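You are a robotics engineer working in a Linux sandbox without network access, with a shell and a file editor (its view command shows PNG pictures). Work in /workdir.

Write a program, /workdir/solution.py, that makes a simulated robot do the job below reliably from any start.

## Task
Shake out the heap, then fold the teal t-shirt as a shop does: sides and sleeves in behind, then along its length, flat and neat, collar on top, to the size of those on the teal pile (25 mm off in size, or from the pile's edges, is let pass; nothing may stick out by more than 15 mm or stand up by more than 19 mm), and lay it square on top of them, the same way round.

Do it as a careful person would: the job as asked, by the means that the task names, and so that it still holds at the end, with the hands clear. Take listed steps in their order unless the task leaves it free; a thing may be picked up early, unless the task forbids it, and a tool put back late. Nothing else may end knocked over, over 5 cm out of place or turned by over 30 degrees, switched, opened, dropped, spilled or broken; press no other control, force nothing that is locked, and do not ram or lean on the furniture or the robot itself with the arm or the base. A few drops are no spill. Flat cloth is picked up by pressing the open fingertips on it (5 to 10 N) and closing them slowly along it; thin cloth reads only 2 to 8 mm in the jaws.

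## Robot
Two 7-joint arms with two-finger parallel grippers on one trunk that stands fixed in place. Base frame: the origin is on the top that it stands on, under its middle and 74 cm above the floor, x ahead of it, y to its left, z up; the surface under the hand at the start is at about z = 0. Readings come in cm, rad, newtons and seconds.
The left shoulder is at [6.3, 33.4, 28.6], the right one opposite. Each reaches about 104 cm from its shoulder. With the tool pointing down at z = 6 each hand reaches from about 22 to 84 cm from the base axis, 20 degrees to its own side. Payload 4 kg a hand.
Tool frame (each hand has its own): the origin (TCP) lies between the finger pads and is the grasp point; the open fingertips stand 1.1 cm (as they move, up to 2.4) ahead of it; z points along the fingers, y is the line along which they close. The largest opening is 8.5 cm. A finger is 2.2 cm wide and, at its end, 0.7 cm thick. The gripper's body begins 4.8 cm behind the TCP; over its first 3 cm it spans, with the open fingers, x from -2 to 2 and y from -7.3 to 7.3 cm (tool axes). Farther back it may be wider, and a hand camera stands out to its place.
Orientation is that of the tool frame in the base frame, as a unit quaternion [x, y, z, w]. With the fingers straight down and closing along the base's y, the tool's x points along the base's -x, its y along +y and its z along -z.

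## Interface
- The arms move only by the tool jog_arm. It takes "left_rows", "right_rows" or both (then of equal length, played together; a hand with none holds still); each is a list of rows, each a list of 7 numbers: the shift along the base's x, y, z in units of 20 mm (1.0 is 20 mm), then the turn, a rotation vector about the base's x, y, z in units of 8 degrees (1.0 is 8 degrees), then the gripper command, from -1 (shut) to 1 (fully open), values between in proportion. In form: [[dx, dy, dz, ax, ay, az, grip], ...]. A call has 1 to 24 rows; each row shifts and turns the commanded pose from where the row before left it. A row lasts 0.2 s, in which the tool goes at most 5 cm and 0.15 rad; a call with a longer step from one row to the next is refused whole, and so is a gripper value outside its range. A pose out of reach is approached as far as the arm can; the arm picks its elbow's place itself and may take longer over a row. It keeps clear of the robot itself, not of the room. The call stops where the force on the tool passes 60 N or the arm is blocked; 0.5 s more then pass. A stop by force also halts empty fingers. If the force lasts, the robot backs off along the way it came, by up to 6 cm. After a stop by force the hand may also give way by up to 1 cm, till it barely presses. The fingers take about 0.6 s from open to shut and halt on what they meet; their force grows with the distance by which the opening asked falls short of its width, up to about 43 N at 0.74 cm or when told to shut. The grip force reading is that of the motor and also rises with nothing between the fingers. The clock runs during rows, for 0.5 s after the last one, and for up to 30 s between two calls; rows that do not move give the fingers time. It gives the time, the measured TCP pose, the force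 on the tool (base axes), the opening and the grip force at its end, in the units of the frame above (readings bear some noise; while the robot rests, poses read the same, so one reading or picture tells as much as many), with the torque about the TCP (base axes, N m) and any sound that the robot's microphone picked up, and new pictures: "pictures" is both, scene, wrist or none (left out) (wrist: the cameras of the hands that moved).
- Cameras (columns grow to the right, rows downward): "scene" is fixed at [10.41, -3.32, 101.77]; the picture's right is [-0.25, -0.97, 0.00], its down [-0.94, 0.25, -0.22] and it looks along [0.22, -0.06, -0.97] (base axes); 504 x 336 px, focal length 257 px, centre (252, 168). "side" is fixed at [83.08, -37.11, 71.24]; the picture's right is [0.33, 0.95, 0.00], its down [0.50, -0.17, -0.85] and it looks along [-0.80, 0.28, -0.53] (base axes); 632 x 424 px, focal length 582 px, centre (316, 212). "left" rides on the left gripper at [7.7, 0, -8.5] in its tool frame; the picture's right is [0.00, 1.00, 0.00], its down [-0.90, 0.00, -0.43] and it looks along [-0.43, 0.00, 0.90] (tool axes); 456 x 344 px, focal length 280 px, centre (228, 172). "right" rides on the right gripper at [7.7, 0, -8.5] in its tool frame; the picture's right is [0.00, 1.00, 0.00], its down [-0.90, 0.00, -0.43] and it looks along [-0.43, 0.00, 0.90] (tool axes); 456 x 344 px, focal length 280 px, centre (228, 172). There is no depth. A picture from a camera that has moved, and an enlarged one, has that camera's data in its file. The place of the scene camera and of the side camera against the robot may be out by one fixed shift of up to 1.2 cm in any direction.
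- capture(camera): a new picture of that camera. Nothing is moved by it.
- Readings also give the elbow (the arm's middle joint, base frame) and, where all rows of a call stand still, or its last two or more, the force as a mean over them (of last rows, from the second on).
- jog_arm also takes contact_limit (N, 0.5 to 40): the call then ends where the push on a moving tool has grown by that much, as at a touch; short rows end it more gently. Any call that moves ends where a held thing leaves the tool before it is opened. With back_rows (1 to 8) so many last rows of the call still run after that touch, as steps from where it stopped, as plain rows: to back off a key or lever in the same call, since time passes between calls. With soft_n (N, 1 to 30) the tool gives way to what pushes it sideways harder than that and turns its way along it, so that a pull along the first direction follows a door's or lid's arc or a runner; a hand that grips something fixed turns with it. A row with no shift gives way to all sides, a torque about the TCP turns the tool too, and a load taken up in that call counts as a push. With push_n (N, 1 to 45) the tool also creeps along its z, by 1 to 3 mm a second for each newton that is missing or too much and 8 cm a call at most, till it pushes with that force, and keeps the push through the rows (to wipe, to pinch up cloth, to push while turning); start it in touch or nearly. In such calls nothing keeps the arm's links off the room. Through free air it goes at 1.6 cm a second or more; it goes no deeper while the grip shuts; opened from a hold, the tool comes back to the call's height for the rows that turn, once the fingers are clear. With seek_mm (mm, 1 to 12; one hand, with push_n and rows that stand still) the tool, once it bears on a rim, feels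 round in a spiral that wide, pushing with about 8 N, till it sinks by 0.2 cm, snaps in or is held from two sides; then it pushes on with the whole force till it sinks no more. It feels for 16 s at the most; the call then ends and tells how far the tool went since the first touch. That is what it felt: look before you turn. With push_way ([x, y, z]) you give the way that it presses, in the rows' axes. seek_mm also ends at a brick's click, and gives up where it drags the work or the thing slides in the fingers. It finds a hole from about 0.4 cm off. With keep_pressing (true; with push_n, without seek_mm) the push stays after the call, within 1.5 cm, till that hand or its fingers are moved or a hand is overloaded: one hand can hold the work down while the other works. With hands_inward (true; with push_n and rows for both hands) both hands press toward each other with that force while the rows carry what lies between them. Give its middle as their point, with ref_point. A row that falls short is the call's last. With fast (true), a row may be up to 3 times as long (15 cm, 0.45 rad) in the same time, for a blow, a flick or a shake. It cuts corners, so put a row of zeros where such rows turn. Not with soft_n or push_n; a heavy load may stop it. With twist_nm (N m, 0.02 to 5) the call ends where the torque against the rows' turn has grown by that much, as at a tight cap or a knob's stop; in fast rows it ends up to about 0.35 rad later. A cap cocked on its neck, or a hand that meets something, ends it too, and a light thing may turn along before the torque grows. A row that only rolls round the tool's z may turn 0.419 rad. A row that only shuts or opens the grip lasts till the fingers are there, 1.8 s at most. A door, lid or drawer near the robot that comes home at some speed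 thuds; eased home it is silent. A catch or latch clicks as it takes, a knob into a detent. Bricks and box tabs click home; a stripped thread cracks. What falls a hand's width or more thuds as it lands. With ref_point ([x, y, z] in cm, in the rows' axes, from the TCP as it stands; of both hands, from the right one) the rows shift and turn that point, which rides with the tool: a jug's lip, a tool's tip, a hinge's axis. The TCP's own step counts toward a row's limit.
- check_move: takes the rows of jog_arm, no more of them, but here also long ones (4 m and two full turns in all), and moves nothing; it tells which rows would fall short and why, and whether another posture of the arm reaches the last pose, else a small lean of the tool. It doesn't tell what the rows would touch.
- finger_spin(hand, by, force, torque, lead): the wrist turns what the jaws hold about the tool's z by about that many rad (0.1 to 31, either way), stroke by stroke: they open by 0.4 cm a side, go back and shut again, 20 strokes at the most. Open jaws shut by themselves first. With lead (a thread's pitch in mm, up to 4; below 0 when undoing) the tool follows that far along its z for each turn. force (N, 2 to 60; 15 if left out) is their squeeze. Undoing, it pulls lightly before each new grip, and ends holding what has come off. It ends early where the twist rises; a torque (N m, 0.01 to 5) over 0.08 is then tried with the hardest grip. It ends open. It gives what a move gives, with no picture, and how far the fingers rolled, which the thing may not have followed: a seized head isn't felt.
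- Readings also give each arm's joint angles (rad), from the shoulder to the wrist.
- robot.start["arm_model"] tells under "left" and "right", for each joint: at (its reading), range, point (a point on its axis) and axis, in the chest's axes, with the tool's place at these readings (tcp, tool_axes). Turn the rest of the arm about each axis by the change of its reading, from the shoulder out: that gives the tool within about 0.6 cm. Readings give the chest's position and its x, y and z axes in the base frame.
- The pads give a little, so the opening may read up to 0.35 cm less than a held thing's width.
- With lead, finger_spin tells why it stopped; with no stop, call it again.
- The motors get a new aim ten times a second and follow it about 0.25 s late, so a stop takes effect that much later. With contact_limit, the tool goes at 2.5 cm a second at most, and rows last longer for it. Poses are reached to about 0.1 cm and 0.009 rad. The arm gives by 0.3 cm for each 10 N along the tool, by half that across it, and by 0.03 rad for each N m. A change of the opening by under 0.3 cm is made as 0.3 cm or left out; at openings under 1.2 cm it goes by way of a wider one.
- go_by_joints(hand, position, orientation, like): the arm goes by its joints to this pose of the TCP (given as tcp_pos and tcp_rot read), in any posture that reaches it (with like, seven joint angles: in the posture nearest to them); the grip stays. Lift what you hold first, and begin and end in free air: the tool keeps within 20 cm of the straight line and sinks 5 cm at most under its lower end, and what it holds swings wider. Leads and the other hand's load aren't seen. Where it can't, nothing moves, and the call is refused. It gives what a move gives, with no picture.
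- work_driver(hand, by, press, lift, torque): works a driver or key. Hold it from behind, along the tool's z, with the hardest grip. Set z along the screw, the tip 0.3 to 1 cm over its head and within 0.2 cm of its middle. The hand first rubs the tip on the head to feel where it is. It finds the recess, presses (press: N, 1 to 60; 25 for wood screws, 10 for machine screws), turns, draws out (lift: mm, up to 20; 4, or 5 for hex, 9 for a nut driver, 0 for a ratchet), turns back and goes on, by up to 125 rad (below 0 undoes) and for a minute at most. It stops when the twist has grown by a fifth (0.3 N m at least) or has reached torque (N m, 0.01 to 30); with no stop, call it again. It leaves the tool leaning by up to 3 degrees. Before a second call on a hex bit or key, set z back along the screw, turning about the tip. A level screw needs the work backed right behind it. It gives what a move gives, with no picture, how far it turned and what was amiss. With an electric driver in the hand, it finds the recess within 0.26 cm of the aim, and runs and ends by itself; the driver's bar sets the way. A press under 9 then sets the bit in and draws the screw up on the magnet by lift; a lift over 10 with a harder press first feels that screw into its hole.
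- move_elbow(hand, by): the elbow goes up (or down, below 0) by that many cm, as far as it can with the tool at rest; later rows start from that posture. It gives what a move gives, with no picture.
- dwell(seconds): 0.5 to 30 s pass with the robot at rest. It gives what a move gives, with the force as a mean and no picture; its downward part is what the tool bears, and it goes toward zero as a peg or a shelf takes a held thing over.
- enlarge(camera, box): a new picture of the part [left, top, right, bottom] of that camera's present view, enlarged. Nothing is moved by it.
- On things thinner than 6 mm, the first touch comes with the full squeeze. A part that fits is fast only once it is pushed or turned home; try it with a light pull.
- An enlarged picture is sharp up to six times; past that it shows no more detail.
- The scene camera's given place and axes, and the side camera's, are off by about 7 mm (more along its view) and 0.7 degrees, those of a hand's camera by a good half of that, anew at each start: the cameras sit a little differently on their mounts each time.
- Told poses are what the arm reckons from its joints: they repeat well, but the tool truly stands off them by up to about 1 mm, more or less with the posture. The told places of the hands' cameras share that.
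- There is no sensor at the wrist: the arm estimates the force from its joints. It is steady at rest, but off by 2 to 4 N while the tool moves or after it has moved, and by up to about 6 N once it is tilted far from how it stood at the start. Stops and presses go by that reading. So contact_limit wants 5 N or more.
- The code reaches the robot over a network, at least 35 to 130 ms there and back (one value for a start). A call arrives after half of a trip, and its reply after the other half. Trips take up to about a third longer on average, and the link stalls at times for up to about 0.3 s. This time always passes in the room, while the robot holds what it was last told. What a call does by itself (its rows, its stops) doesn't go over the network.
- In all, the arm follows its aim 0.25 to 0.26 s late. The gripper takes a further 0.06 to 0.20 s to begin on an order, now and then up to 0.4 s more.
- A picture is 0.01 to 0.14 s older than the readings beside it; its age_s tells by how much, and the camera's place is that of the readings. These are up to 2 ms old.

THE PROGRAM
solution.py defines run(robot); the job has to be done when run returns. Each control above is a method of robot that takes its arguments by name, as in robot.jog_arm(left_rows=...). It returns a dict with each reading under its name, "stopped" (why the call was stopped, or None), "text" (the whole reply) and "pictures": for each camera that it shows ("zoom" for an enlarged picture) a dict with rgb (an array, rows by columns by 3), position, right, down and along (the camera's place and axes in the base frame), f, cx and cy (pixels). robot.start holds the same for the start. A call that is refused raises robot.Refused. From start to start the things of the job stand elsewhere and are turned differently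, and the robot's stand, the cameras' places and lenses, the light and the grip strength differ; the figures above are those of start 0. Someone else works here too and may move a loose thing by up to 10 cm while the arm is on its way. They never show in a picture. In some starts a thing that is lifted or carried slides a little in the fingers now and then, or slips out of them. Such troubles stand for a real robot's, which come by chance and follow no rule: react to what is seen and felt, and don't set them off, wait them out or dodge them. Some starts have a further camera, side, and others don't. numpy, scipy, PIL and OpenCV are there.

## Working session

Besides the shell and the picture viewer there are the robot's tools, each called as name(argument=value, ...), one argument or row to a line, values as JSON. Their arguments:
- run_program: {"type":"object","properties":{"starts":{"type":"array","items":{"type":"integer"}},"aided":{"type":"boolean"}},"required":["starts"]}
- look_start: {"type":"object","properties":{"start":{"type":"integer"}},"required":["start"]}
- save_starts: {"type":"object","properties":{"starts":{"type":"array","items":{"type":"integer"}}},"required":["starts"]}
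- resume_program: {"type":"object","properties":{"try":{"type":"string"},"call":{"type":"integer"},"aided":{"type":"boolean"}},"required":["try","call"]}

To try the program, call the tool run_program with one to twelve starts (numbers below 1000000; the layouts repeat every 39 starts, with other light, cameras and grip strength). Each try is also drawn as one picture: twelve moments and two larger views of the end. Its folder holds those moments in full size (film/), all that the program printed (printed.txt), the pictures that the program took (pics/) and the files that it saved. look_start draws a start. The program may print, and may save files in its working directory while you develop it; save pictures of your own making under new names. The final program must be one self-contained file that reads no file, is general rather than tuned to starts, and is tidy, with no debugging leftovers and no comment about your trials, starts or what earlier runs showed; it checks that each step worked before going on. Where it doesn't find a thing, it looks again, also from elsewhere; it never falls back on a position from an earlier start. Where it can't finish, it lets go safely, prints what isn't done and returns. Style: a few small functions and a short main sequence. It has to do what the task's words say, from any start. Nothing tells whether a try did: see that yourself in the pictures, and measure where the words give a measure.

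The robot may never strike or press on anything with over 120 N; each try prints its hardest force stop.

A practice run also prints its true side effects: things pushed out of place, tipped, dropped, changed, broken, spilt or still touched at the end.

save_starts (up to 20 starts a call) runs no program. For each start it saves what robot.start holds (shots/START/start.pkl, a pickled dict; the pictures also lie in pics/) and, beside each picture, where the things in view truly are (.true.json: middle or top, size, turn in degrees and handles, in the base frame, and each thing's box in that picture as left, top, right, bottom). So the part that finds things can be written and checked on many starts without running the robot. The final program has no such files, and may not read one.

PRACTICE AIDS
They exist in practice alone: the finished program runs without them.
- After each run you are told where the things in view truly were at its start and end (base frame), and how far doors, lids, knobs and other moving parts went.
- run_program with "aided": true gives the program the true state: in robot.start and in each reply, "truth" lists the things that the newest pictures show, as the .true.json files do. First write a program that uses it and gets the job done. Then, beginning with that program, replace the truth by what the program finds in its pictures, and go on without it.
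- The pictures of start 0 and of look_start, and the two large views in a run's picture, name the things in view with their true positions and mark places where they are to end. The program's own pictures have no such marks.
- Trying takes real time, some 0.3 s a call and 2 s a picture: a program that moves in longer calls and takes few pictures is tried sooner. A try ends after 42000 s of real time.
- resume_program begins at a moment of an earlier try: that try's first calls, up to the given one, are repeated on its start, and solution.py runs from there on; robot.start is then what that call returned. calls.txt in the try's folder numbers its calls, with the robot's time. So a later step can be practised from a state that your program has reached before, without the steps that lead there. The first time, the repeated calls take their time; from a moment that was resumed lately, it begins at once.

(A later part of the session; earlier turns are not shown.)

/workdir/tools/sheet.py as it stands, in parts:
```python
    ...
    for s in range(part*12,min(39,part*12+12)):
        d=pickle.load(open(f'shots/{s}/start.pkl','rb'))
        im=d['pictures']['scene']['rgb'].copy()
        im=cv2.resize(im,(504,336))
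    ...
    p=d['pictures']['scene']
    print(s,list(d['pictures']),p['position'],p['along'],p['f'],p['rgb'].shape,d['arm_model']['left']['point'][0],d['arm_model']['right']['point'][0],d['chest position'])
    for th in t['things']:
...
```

View /workdir/view/sheet0.png

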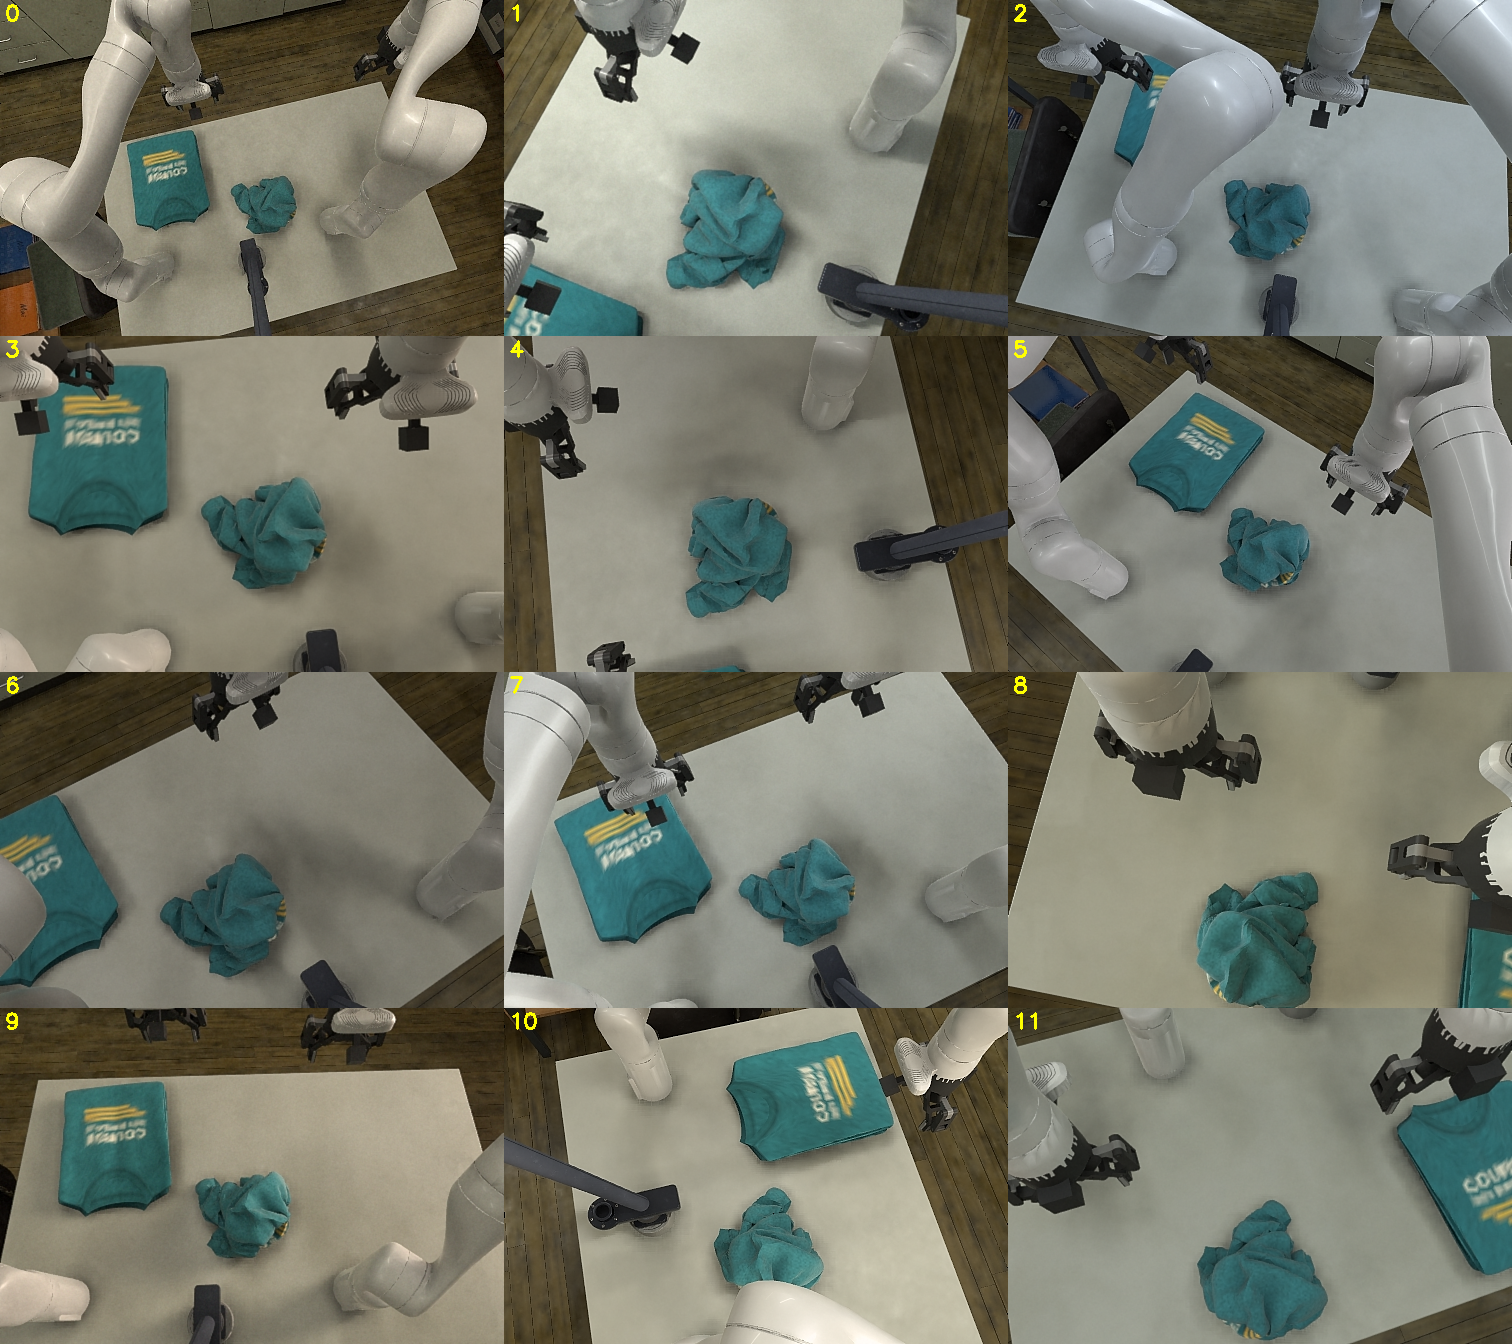

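View /workdir/view/sheet1.png

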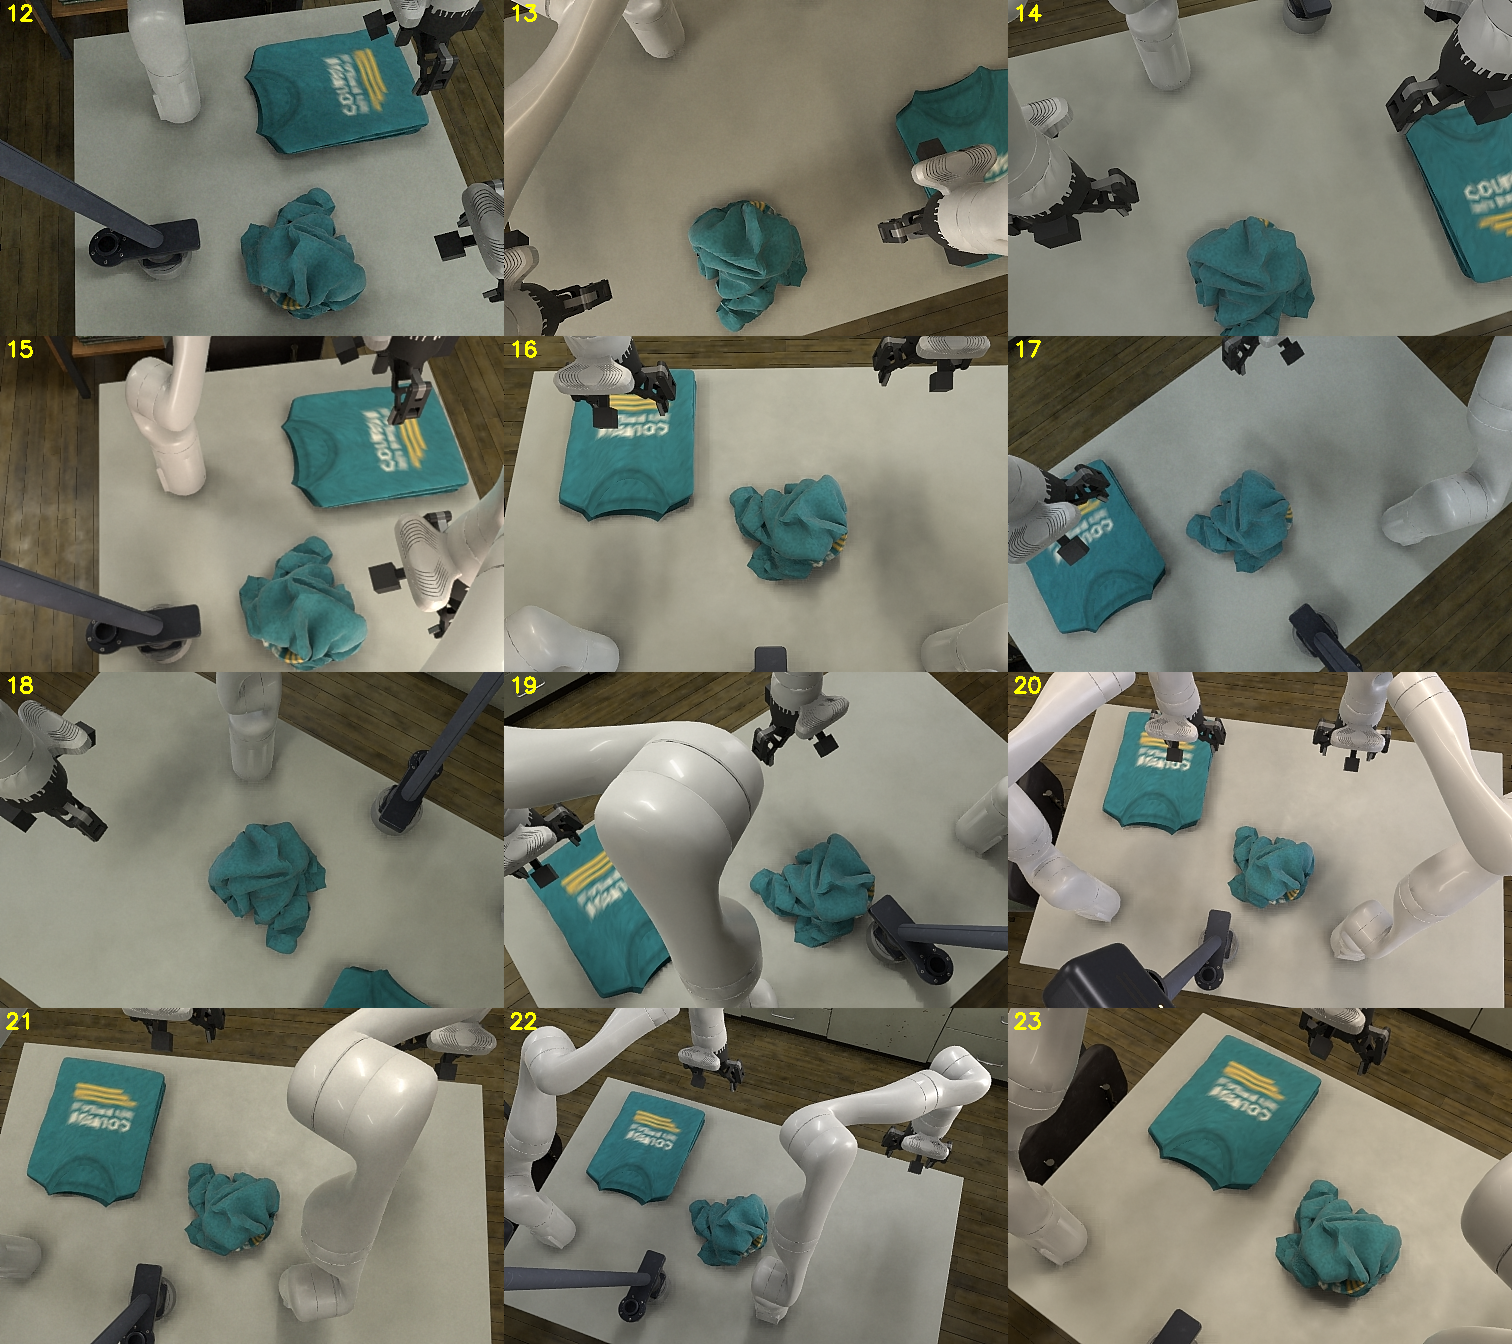

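View /workdir/view/sheet2.png

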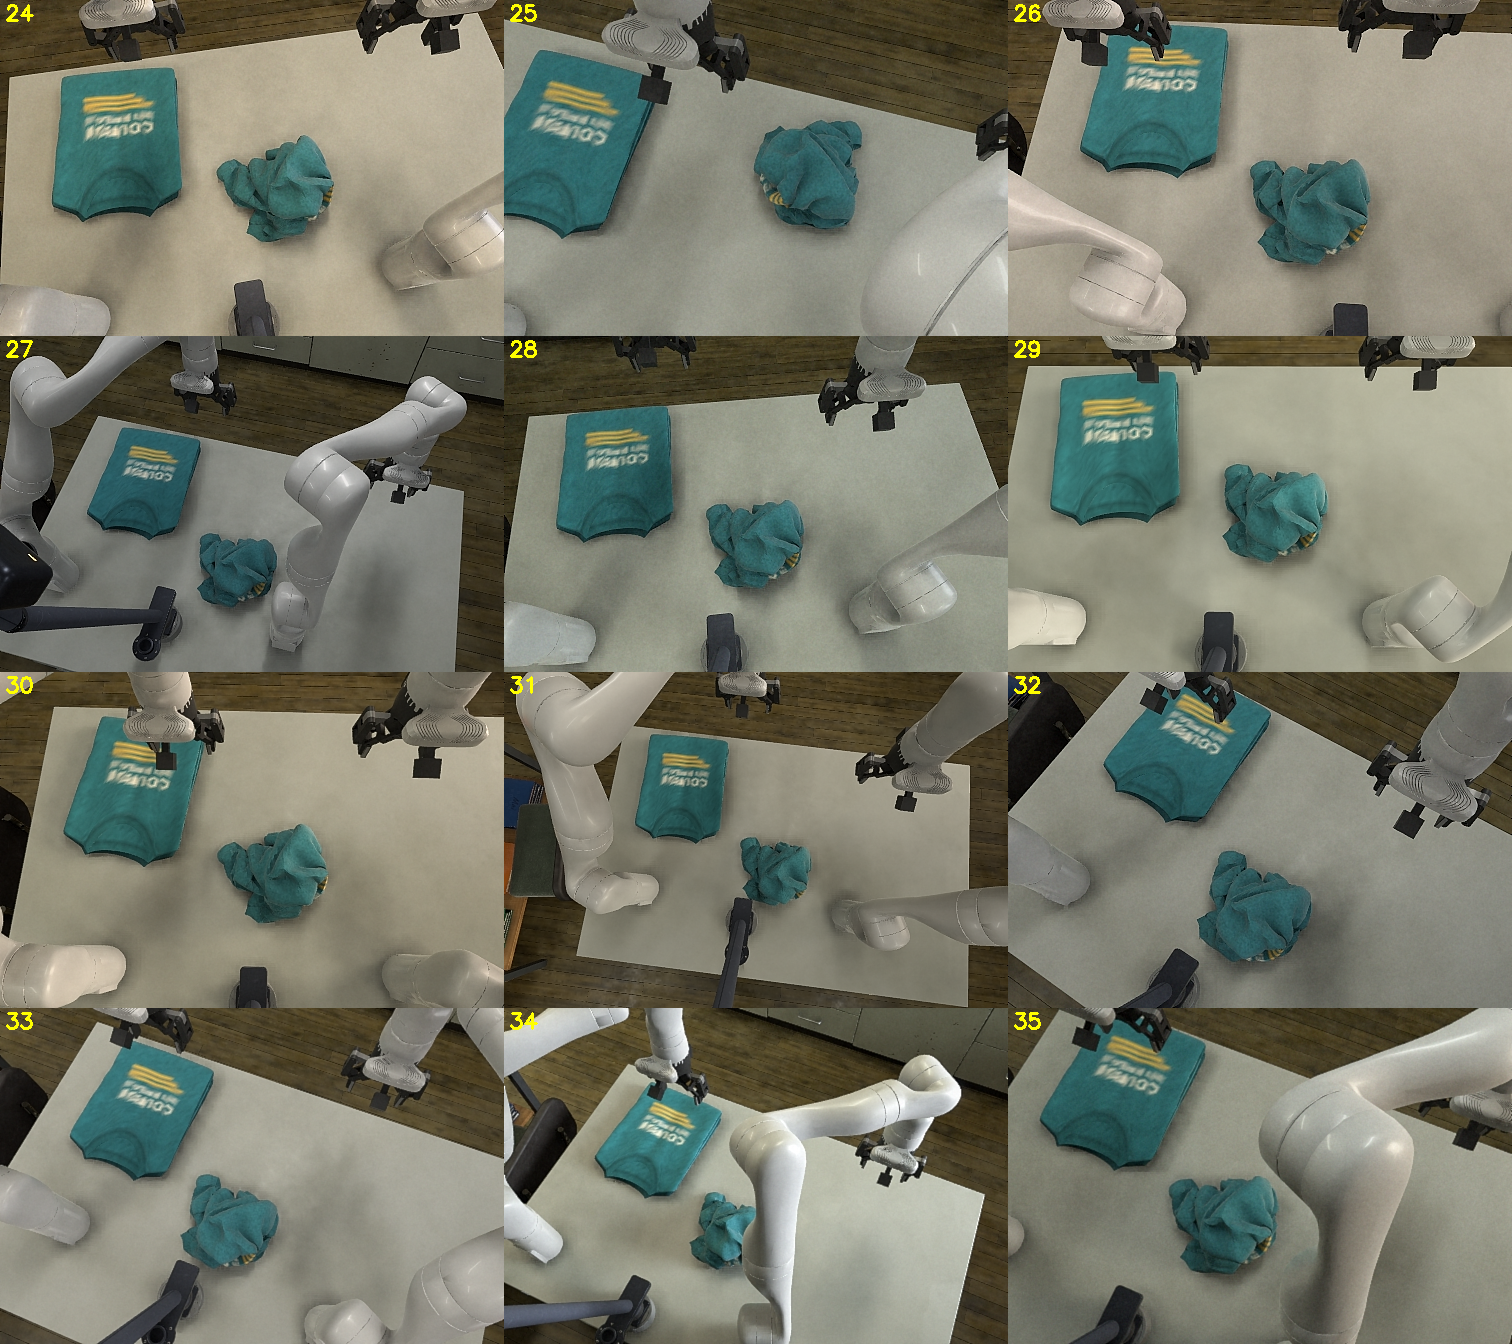

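```bash
cd /workdir; cat > tools/common.py <<'E'
import pickle, numpy as np, cv2, json
def project(cam,P):
    P=np.asarray(P,float)-np.asarray(cam['position'])
    z=P@np.asarray(cam['along'])
    z=np.where(z>1e-3,z,1e-3)
    return np.stack([cam['cx']+cam['f']*(P@np.asarray(cam['right']))/z, cam['cy']+cam['f']*(P@np.asarray(cam['down']))/z],-1)
def ortho(cam,x0=-30,x1=90,y0=-100,y1=80,res=0.4,z=0):
    xs=np.arange(x1,x0,-res); ys=np.arange(y1,y0,-res)
    X,Y=np.meshgrid(xs,ys,indexing='ij')
    uv=project(cam,np.stack([X,Y,X*0+z],-1)).astype(np.float32)-0.5
    return cv2.remap(cam['rgb'],uv[...,0],uv[...,1],cv2.INTER_LINEAR)
def grid(im,x1=90,y1=80,res=0.4,step=20):
    im=im.copy()
    for x in range(-200,200,step):
        r=int((x1-x)/res)
        if 0<=r<im.shape[0]:
            im[r,::4]=(255,0,0); cv2.putText(im,str(x),(0,r),0,0.35,(255,255,0),1)
    for y in range(-200,200,step):
        c=int((y1-y)/res)
        if 0<=c<im.shape[1]:
            im[::4,c]=(255,0,0); cv2.putText(im,str(y),(c,10),0,0.35,(255,255,0),1)
    return im
def tile(ims,n):
    h=max(i.shape[0] for i in ims); w=max(i.shape[1] for i in ims)
    o=[]
    for i in ims:
        a=np.zeros((h,w,3),np.uint8); a[:i.shape[0],:i.shape[1]]=i; o.append(a)
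    while len(o)%n: o.append(o[0]*0)
    return np.vstack([np.hstack(o[i:i+n]) for i in range(0,len(o),n)])
def save(p,im): cv2.imwrite(p,np.ascontiguousarray(im[...,::-1]))
def load(p):
    c=json.load(open(p[:-4]+'.json')); c={k:(np.array(v) if isinstance(v,list) else v) for k,v in c.items()}
    c['rgb']=np.ascontiguousarray(cv2.imread(p)[...,::-1]); return c
E
cat > tools/sheet2.py <<'E'
import sys; sys.path.insert(0,'tools')
from common import *
ims=[]
for s in range(39):
    d=pickle.load(open(f'shots/{s}/start.pkl','rb'))
    o=None
    for c in ['left','right','side','scene']:
        a=ortho(d['pictures'][c],res=0.55)
        if o is None: o=a
        else:
            m=a.sum(-1)>0
            if c=='side': m&=o.sum(-1)==0
            if c=='scene': m&=o.sum(-1)==0
            o[m]=a[m]
    o=grid(o,res=0.55); cv2.putText(o,str(s),(30,30),0,0.7,(255,255,0),2)
    ims.append(o)
save('view/o0.png',tile(ims[:20],5)); save('view/o1.png',tile(ims[20:],5))
E
python3 tools/sheet2.py
```

```text
(no output)
```

View /workdir/view/o0.png

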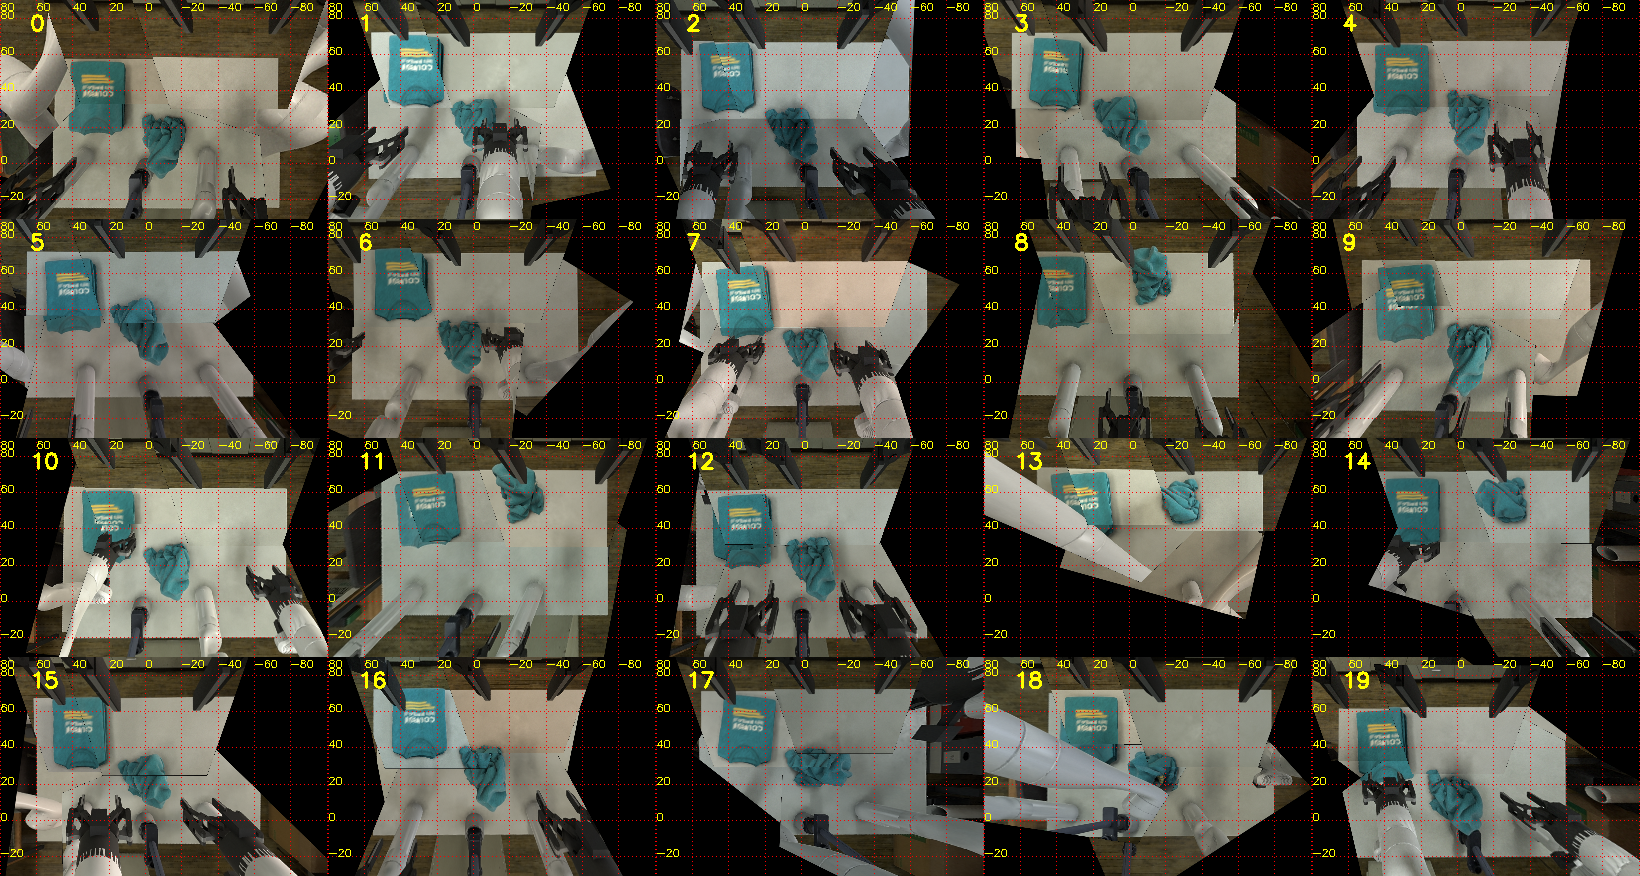

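View /workdir/view/o1.png

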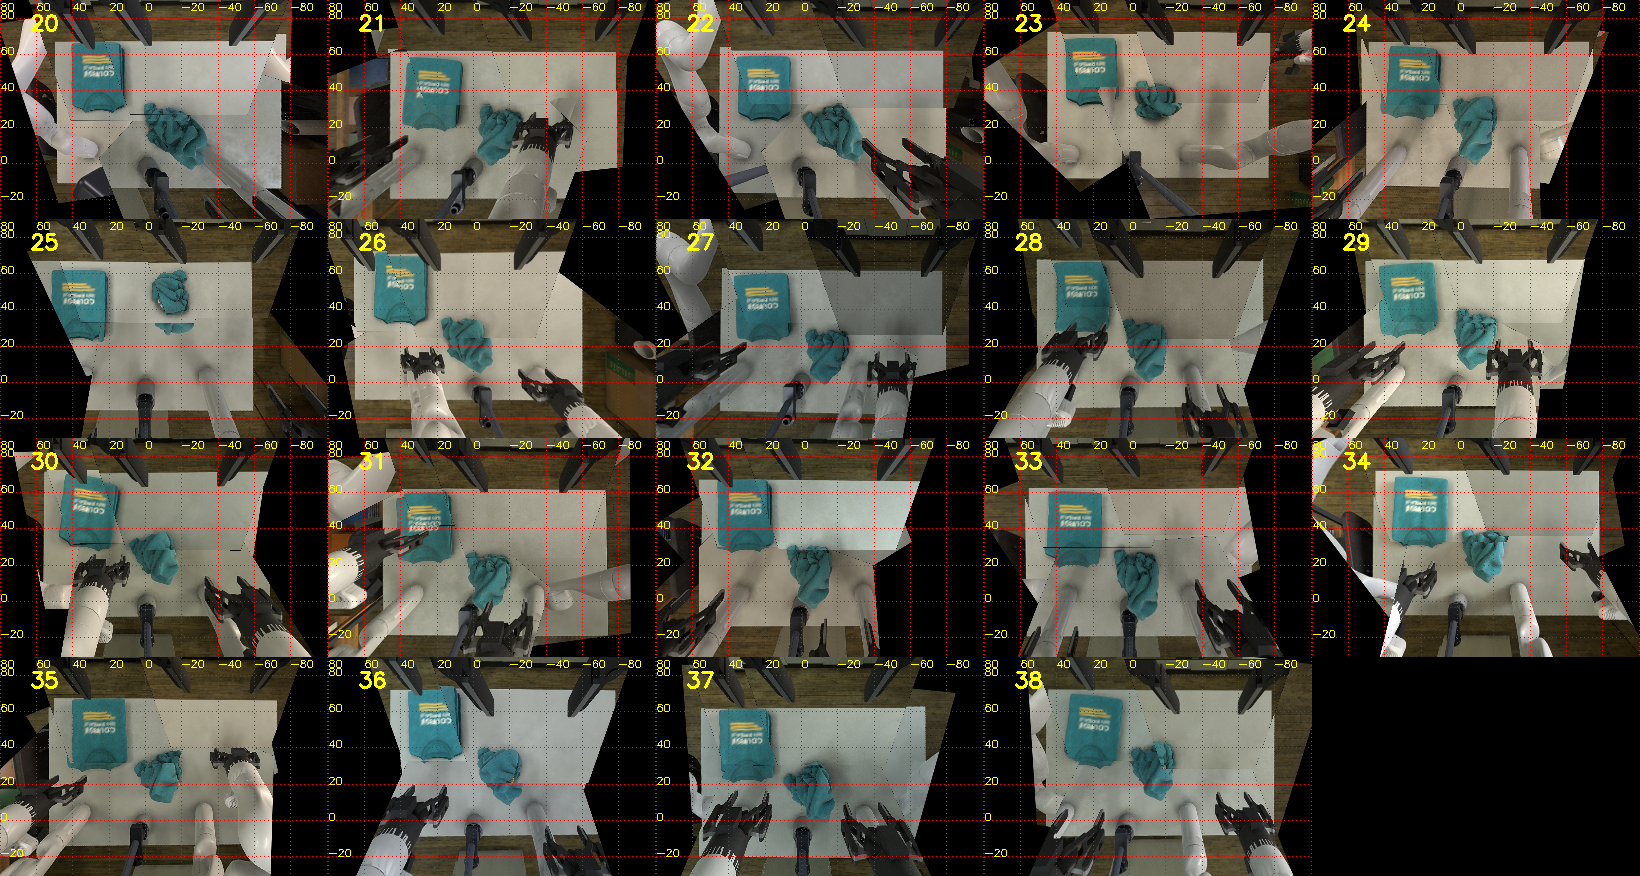

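```bash
cd /workdir; mkdir -p src; cat > src/base.py <<'E'
import time
import numpy as np, cv2
from scipy.spatial.transform import Rotation as Rot, Slerp

HANDS = ("left", "right")

def tool(z, y):
    z = np.asarray(z, float); z = z / np.linalg.norm(z)
    y = np.asarray(y, float); y = y - z * (y @ z); y /= np.linalg.norm(y)
    return Rot.from_matrix(np.column_stack([np.cross(y, z), y, z]))

def down(yaw=0.0):
    a = np.radians(yaw)
    return tool([0, 0, -1], [-np.sin(a), np.cos(a), 0])

class Bot:
    def __init__(s, robot):
        s.r = robot; s.s = robot.start; s.t0 = time.time()
        s.grip = {h: (1.0 if s.s[h + "_width"] > 8 else -1.0 if s.s[h + "_width"] < 1.5 else s.s[h+"_width"]/4.25-1) for h in HANDS}
    def pos(s, h): return np.array(s.s[h + "_tcp_pos"], float)
    def rot(s, h): return Rot.from_quat(s.s[h + "_tcp_rot"])
    def log(s, tag):
        r = s.s
        print(f"[{tag}] t={r['t']} real={time.time()-s.t0:.0f} stop={r['stopped']}")
        for h in HANDS:
            print("   ", h, r[h + "_tcp_pos"], r[h + "_tcp_rot"], "F", r[h + "_force"], "w", r[h + "_width"], r[h + "_grasp_force"], r[h + "_joint angles"])
        for t in r.get("truth", []) or []:
            if t["name"] == "teal t-shirt": print("    T", {k: v for k, v in t.items() if k not in ("name", "box")})
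    def jog(s, rows, **kw):
        s.s = s.r.jog_arm(**{h + "_rows": [list(map(float, x)) for x in v] for h, v in rows.items()}, **kw)
        for h, v in rows.items(): s.grip[h] = v[-1][6]
        return s.s
    def move(s, step=4.5, turn=0.14, **goal):
        kw = {k: goal.pop(k) for k in list(goal) if k not in HANDS}
        n = 1; d = {}
        for h, g in goal.items():
            p, R = g[0], g[1] if len(g) > 1 and g[1] is not None else s.rot(h)
            dp = np.asarray(p, float) - s.pos(h); dr = (R * s.rot(h).inv()).as_rotvec()
            d[h] = (dp, dr, g[2] if len(g) > 2 else s.grip[h])
            n = max(n, int(np.ceil(np.linalg.norm(dp) / step)), int(np.ceil(np.linalg.norm(dr) / turn)))
        left = n
        while left > 0:
            k = min(24, left); left -= k
            s.jog({h: [[*(dp / n / 2), *(np.degrees(dr) / n / 8), g]] * k for h, (dp, dr, g) in d.items()}, **kw)
            if s.s["stopped"]: break
        return s.s
    def cap(s, c):
        r = s.r.capture(camera=c)
        for t in r.get("truth", []) or []:
            if t["name"] == "teal t-shirt": print("    T", c, {k: v for k, v in t.items() if k not in ("name",)})
        return r["pictures"][c]
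E
cat > src/e1.py <<'E'
def run(robot):
    b = Bot(robot); b.log("start")
    b.move(left=([40, 30, 40], down(0)), right=([24, -12, 30], down(0))); b.log("over")
    print(b.s["text"])
    b.cap("right"); b.cap("scene"); b.log("cap")
    b.move(right=([19, -13, 9], down(0)), contact_limit=8); b.log("down")
    b.jog({"right": [[0,0,0,0,0,0,-1]]*4}); b.log("shut")
    b.move(right=([30, -13, 50], down(0))); b.log("lift")
    b.cap("scene"); b.cap("side")
    b.move(right=([45, -20, 75], tool([1,0,-0.6],[0,1,0])), left=([35,40,45],tool([0.2,-1,0.3],[1,0,0]))); b.log("lift2")
    b.cap("scene"); b.cap("side"); b.cap("left"); b.cap("right"); b.log("end")
E
cat src/base.py src/e1.py > solution.py
```

```text
(no output)
```

run_program(
  starts=[0],
  aided=true,
)

```text
start 0: the program ran to its end; ended at 22 s after 13 calls; force stops 0; side effects: run shirt is still touched; picture: runs/004_start0/film.png
truly, at the start (base frame, cm): teal t-shirt middle [18.2, -11.7, 4.4], its own corners (two of the hem, then the upper outer ends) [[27.6, -12.3, 0.4], [16.8, -13.4, 0.2], [28.1, -0.2, 1.2], [24.0, -18.6, 0.1]], the middle of its top edge [7.7, -6.9, 0.4], 12% lying open; folded teal t-shirt middle [36.9, 24.4, 2.9], turned 90.0 degrees; folded teal t-shirt middle [35.1, 25.3, 0.9], turned 87.0 degrees
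truly, at the end (base frame, cm): teal t-shirt middle [18.2, -11.6, 4.3], its own corners (two of the hem, then the upper outer ends) [[27.6, -12.3, 0.4], [16.8, -13.4, 0.2], [28.0, -0.1, 1.2], [24.1, -18.6, 0.1]], the middle of its top edge [7.7, -6.9, 0.4], 12% lying open; folded teal t-shirt middle [36.9, 24.4, 2.9], turned 90.0 degrees; folded teal t-shirt middle [35.1, 25.3, 0.9], turned 87.0 degrees
blocked (arm near the robot's body); the commanded pose is now the measured one
    left [40.09, 30.01, 40.02] [0.0, 1.0, 0.0, 0.001] F [0.0, -0.7, 0.1] w 8.52 0.1 [-0.942, 0.55, -1.759, 1.466, 0.552, 1.758, 2.407]
    right [20.05, -12.81, 13.65] [0.0, 1.0, -0.001, 0.0] F [0.0, -0.7, -0.5] w 0.4 43.0 [1.728, 1.485, 2.368, 2.393, -0.874, 2.007, -2.279]
    T {'centre': [18.2, -11.6, 4.3], 'corners': [[26.0, -20.1, 0.2], [26.7, 2.0, 0.7], [11.3, -0.4, 0.2], [11.1, -18.2, 6.4]], 'top_z': 14.5, 'own_corners': [[27.6, -12.3, 0.4], [16.8, -13.4, 0.2], [28.0, -0.1, 1.2], [24.1, -18.6, 0.1]], 'lies_open': 0.12, 'neck': [7.7, -6.9, 0.4]}
    T scene {'centre': [18.2, -11.6, 4.3], 'corners': [[26.0, -20.1, 0.2], [26.7, 2.0, 0.7], [11.3, -0.4, 0.2], [11.1, -18.2, 6.4]], 'top_z': 14.5, 'own_corners': [[27.6, -12.3, 0.4], [16.8, -13.4, 0.2], [28.0, -0.1, 1.2], [24.1, -18.6, 0.1]], 'lies_open': 0.12, 'neck': [7.7, -6.9, 0.4]}
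    T side {'centre': [18.2, -11.6, 4.3], 'corners': [[26.0, -20.1, 0.2], [26.7, 2.0, 0.7], [11.3, -0.4, 0.2], [11.1, -18.2, 6.4]], 'top_z': 14.5, 'own_corners': [[27.6, -12.3, 0.4], [16.8, -13.4, 0.2], [28.0, -0.1, 1.2], [24.1, -18.6, 0.1]], 'lies_open': 0.12, 'neck': [7.7, -6.9, 0.4]}
    T left {'centre': [18.2, -11.6, 4.3], 'corners': [[26.0, -20.1, 0.2], [26.7, 2.0, 0.7], [11.3, -0.4, 0.2], [11.1, -18.2, 6.4]], 'top_z': 14.5, 'own_corners': [[27.6, -12.3, 0.4], [16.8, -13.4, 0.2], [28.0, -0.1, 1.2], [24.1, -18.6, 0.1]], 'lies_open': 0.12, 'neck': [7.7, -6.9, 0.4]}
    T right {'centre': [18.2, -11.6, 4.3], 'corners': [[26.0, -20.1, 0.2], [26.7, 2.0, 0.7], [11.3, -0.4, 0.2], [11.1, -18.2, 6.4]], 'top_z': 14.5, 'own_corners': [[27.6, -12.3, 0.4], [16.8, -13.4, 0.2], [28.0, -0.1, 1.2], [24.1, -18.6, 0.1]], 'lies_open': 0.12, 'neck': [7.7, -6.9, 0.4]}
[end] t=21.5 real=199 stop=stopped in row 1 (right hand): the arm was blocked (arm near the robot's body); the commanded pose is now the measured one
    left [40.09, 30.01, 40.02] [0.0, 1.0, 0.0, 0.001] F [0.0, -0.7, 0.1] w 8.52 0.1 [-0.942, 0.55, -1.759, 1.466, 0.552, 1.758, 2.407]
    right [20.05, -12.81, 13.65] [0.0, 1.0, -0.001, 0.0] F [0.0, -0.7, -0.5] w 0.4 43.0 [1.728, 1.485, 2.368, 2.393, -0.874, 2.007, -2.279]
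    T {'centre': [18.2, -11.6, 4.3], 'corners': [[26.0, -20.1, 0.2], [26.7, 2.0, 0.7], [11.3, -0.4, 0.2], [11.1, -18.2, 6.4]], 'top_z': 14.5, 'own_corners': [[27.6, -12.3, 0.4], [16.8, -13.4, 0.2], [28.0, -0.1, 1.2], [24.1, -18.6, 0.1]], 'lies_open': 0.12, 'neck': [7.7, -6.9, 0.4]}
```

```bash
cd /workdir; ls -R runs/004_start0; cat runs/004_start0/calls.txt; cut -c1-260 runs/004_start0/printed.txt | grep -v "  T"
```

```text
runs/004_start0:
calls.txt
film
film.png
pics
printed.txt
solution.py

runs/004_start0/film:
00_0s.png
01_0s.png
02_4s.png
03_4s.png
04_12s.png
05_12s.png
06_17s.png
07_17s.png
08_22s.png
09_22s.png
10_22s.png
11_22s.png

runs/004_start0/pics:
000_left.json
000_left.png
000_right.json
000_right.png
000_scene.json
000_scene.png
000_side.json
000_side.png
002_right.json
002_right.png
003_scene.json
003_scene.png
008_scene.json
008_scene.png
009_side.json
009_side.png
011_scene.json
011_scene.png
012_side.json
012_side.png
013_left.json
013_left.png
014_right.json
014_right.png
1 4.3 s jog_arm
2 4.3 s capture
3 4.4 s capture
4 12.5 s jog_arm
5 16.1 s jog_arm
6 16.8 s jog_arm
7 16.8 s capture
8 16.9 s capture
9 21.5 s jog_arm
10 21.6 s capture
11 21.6 s capture
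12 21.7 s capture
13 21.7 s capture
[start] t=0.0 real=0 stop=None
    left [45.85, 3.22, 38.56] [0.0, 1.0, 0.0, 0.0] F [0.0, 0.0, 0.0] w 8.52 0.0 [0.597, 0.457, -0.077, 1.016, 0.035, 1.67, 2.478]
    right [42.8, -45.82, 37.71] [0.0, 1.0, 0.0, 0.0] F [0.0, 0.0, 0.0] w 8.52 0.1 [0.506, 0.274, 1.143, 1.459, -0.25, 1.567, -2.519]
[over] t=4.3 real=4 stop=None
    left [40.09, 29.99, 39.99] [0.001, 1.0, 0.0, 0.0] F [0.1, 0.2, -0.2] w 8.52 0.1 [0.138, 0.065, 0.059, 1.494, -0.003, 1.583, 3.063]
    right [24.05, -11.96, 29.95] [0.0, 1.0, 0.0, 0.0] F [0.9, 0.5, -0.8] w 8.52 0.1 [1.857, 0.998, 2.327, 1.96, -0.705, 1.906, -2.651]
t: 4.3
left_tcp_pos: [40.09, 29.99, 39.99]
left_tcp_rot: [0.001, 1.0, 0.0, 0.0]
left_force: [0.1, 0.2, -0.2]
left_moment: [0.02, -0.08, 0.28]
left_width: 8.52
left_grasp_force: 0.1
left_joint angles: [0.138, 0.065, 0.059, 1.494, -0.003, 1.583, 3.063]
left_elbow: [8.79, 33.2, 70.6]
right_tcp_pos: [24.05, -11.96, 29.95]
right_tcp_rot: [0.0, 1.0, 0.0, 0.0]
right_force: [0.9, 0.5, -0.8]
right_moment: [-0.32, 0.08, -0.24]
right_width: 8.52
right_grasp_force: 0.1
right_joint angles: [1.857, 0.998, 2.327, 1.96, -0.705, 1.906, -2.651]
right_elbow: [-2.5, 1.6, 51.0]
left joints allow a turn about the tool's z of: [0.0, -6.109]
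right joints allow a turn about the tool's z of: [0.524, 0.0]
chest position: [-0.01, 0.01, 28.57]
chest axes: [[1.0, 0.0, 0.0], [0.0, 1.0, 0.0], [0.0, 0.0, 1.0]]
[cap] t=4.3 real=4 stop=None
    left [40.09, 29.99, 39.99] [0.001, 1.0, 0.0, 0.0] F [0.1, 0.2, -0.2] w 8.52 0.1 [0.138, 0.065, 0.059, 1.494, -0.003, 1.583, 3.063]
    right [24.05, -11.96, 29.95] [0.0, 1.0, 0.0, 0.0] F [0.9, 0.5, -0.8] w 8.52 0.1 [1.857, 0.998, 2.327, 1.96, -0.705, 1.906, -2.651]
[down] t=12.5 real=26 stop=None
    left [40.08, 30.0, 39.99] [0.0, 1.0, 0.0, 0.0] F [0.2, 0.1, -0.2] w 8.52 0.1 [0.138, 0.065, 0.059, 1.494, -0.003, 1.581, 3.063]
    right [20.04, -12.79, 13.68] [0.0, 1.0, 0.0, 0.0] F [1.9, 0.4, 0.5] w 8.52 0.0 [1.728, 1.484, 2.37, 2.395, -0.874, 2.007, -2.279]
[shut] t=16.1 real=85 stop=None
    left [40.08, 30.0, 39.99] [0.0, 1.0, 0.0, 0.0] F [0.2, 0.1, -0.2] w 8.52 0.1 [0.138, 0.065, 0.059, 1.494, -0.003, 1.581, 3.063]
    right [20.04, -12.81, 13.65] [0.0, 1.0, 0.0, 0.0] F [1.8, 0.4, 0.6] w 0.4 42.4 [1.728, 1.485, 2.368, 2.393, -0.874, 2.007, -2.279]
[lift] t=16.8 real=102 stop=stopped in row 1 (right hand): the arm was blocked (arm near the robot's body); the commanded pose is now the measured one
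    left [40.08, 30.0, 39.99] [0.0, 1.0, 0.0, 0.0] F [0.2, 0.1, -0.1] w 8.52 0.0 [0.138, 0.065, 0.059, 1.494, -0.003, 1.581, 3.063]
    right [20.04, -12.81, 13.65] [0.001, 1.0, 0.0, 0.0] F [0.9, 0.0, 0.7] w 0.4 43.0 [1.728, 1.485, 2.368, 2.395, -0.874, 2.007, -2.279]
[lift2] t=21.5 real=192 stop=stopped in row 1 (right hand): the arm was blocked (arm near the robot's body); the commanded pose is now the measured one
    left [40.09, 30.01, 40.02] [0.0, 1.0, 0.0, 0.001] F [0.0, -0.7, 0.1] w 8.52 0.1 [-0.942, 0.55, -1.759, 1.466, 0.552, 1.758, 2.407]
    right [20.05, -12.81, 13.65] [0.0, 1.0, -0.001, 0.0] F [0.0, -0.7, -0.5] w 0.4 43.0 [1.728, 1.485, 2.368, 2.393, -0.874, 2.007, -2.279]
[end] t=21.5 real=199 stop=stopped in row 1 (right hand): the arm was blocked (arm near the robot's body); the commanded pose is now the measured one
    left [40.09, 30.01, 40.02] [0.0, 1.0, 0.0, 0.001] F [0.0, -0.7, 0.1] w 8.52 0.1 [-0.942, 0.55, -1.759, 1.466, 0.552, 1.758, 2.407]
    right [20.05, -12.81, 13.65] [0.0, 1.0, -0.001, 0.0] F [0.0, -0.7, -0.5] w 0.4 43.0 [1.728, 1.485, 2.368, 2.393, -0.874, 2.007, -2.279]
```

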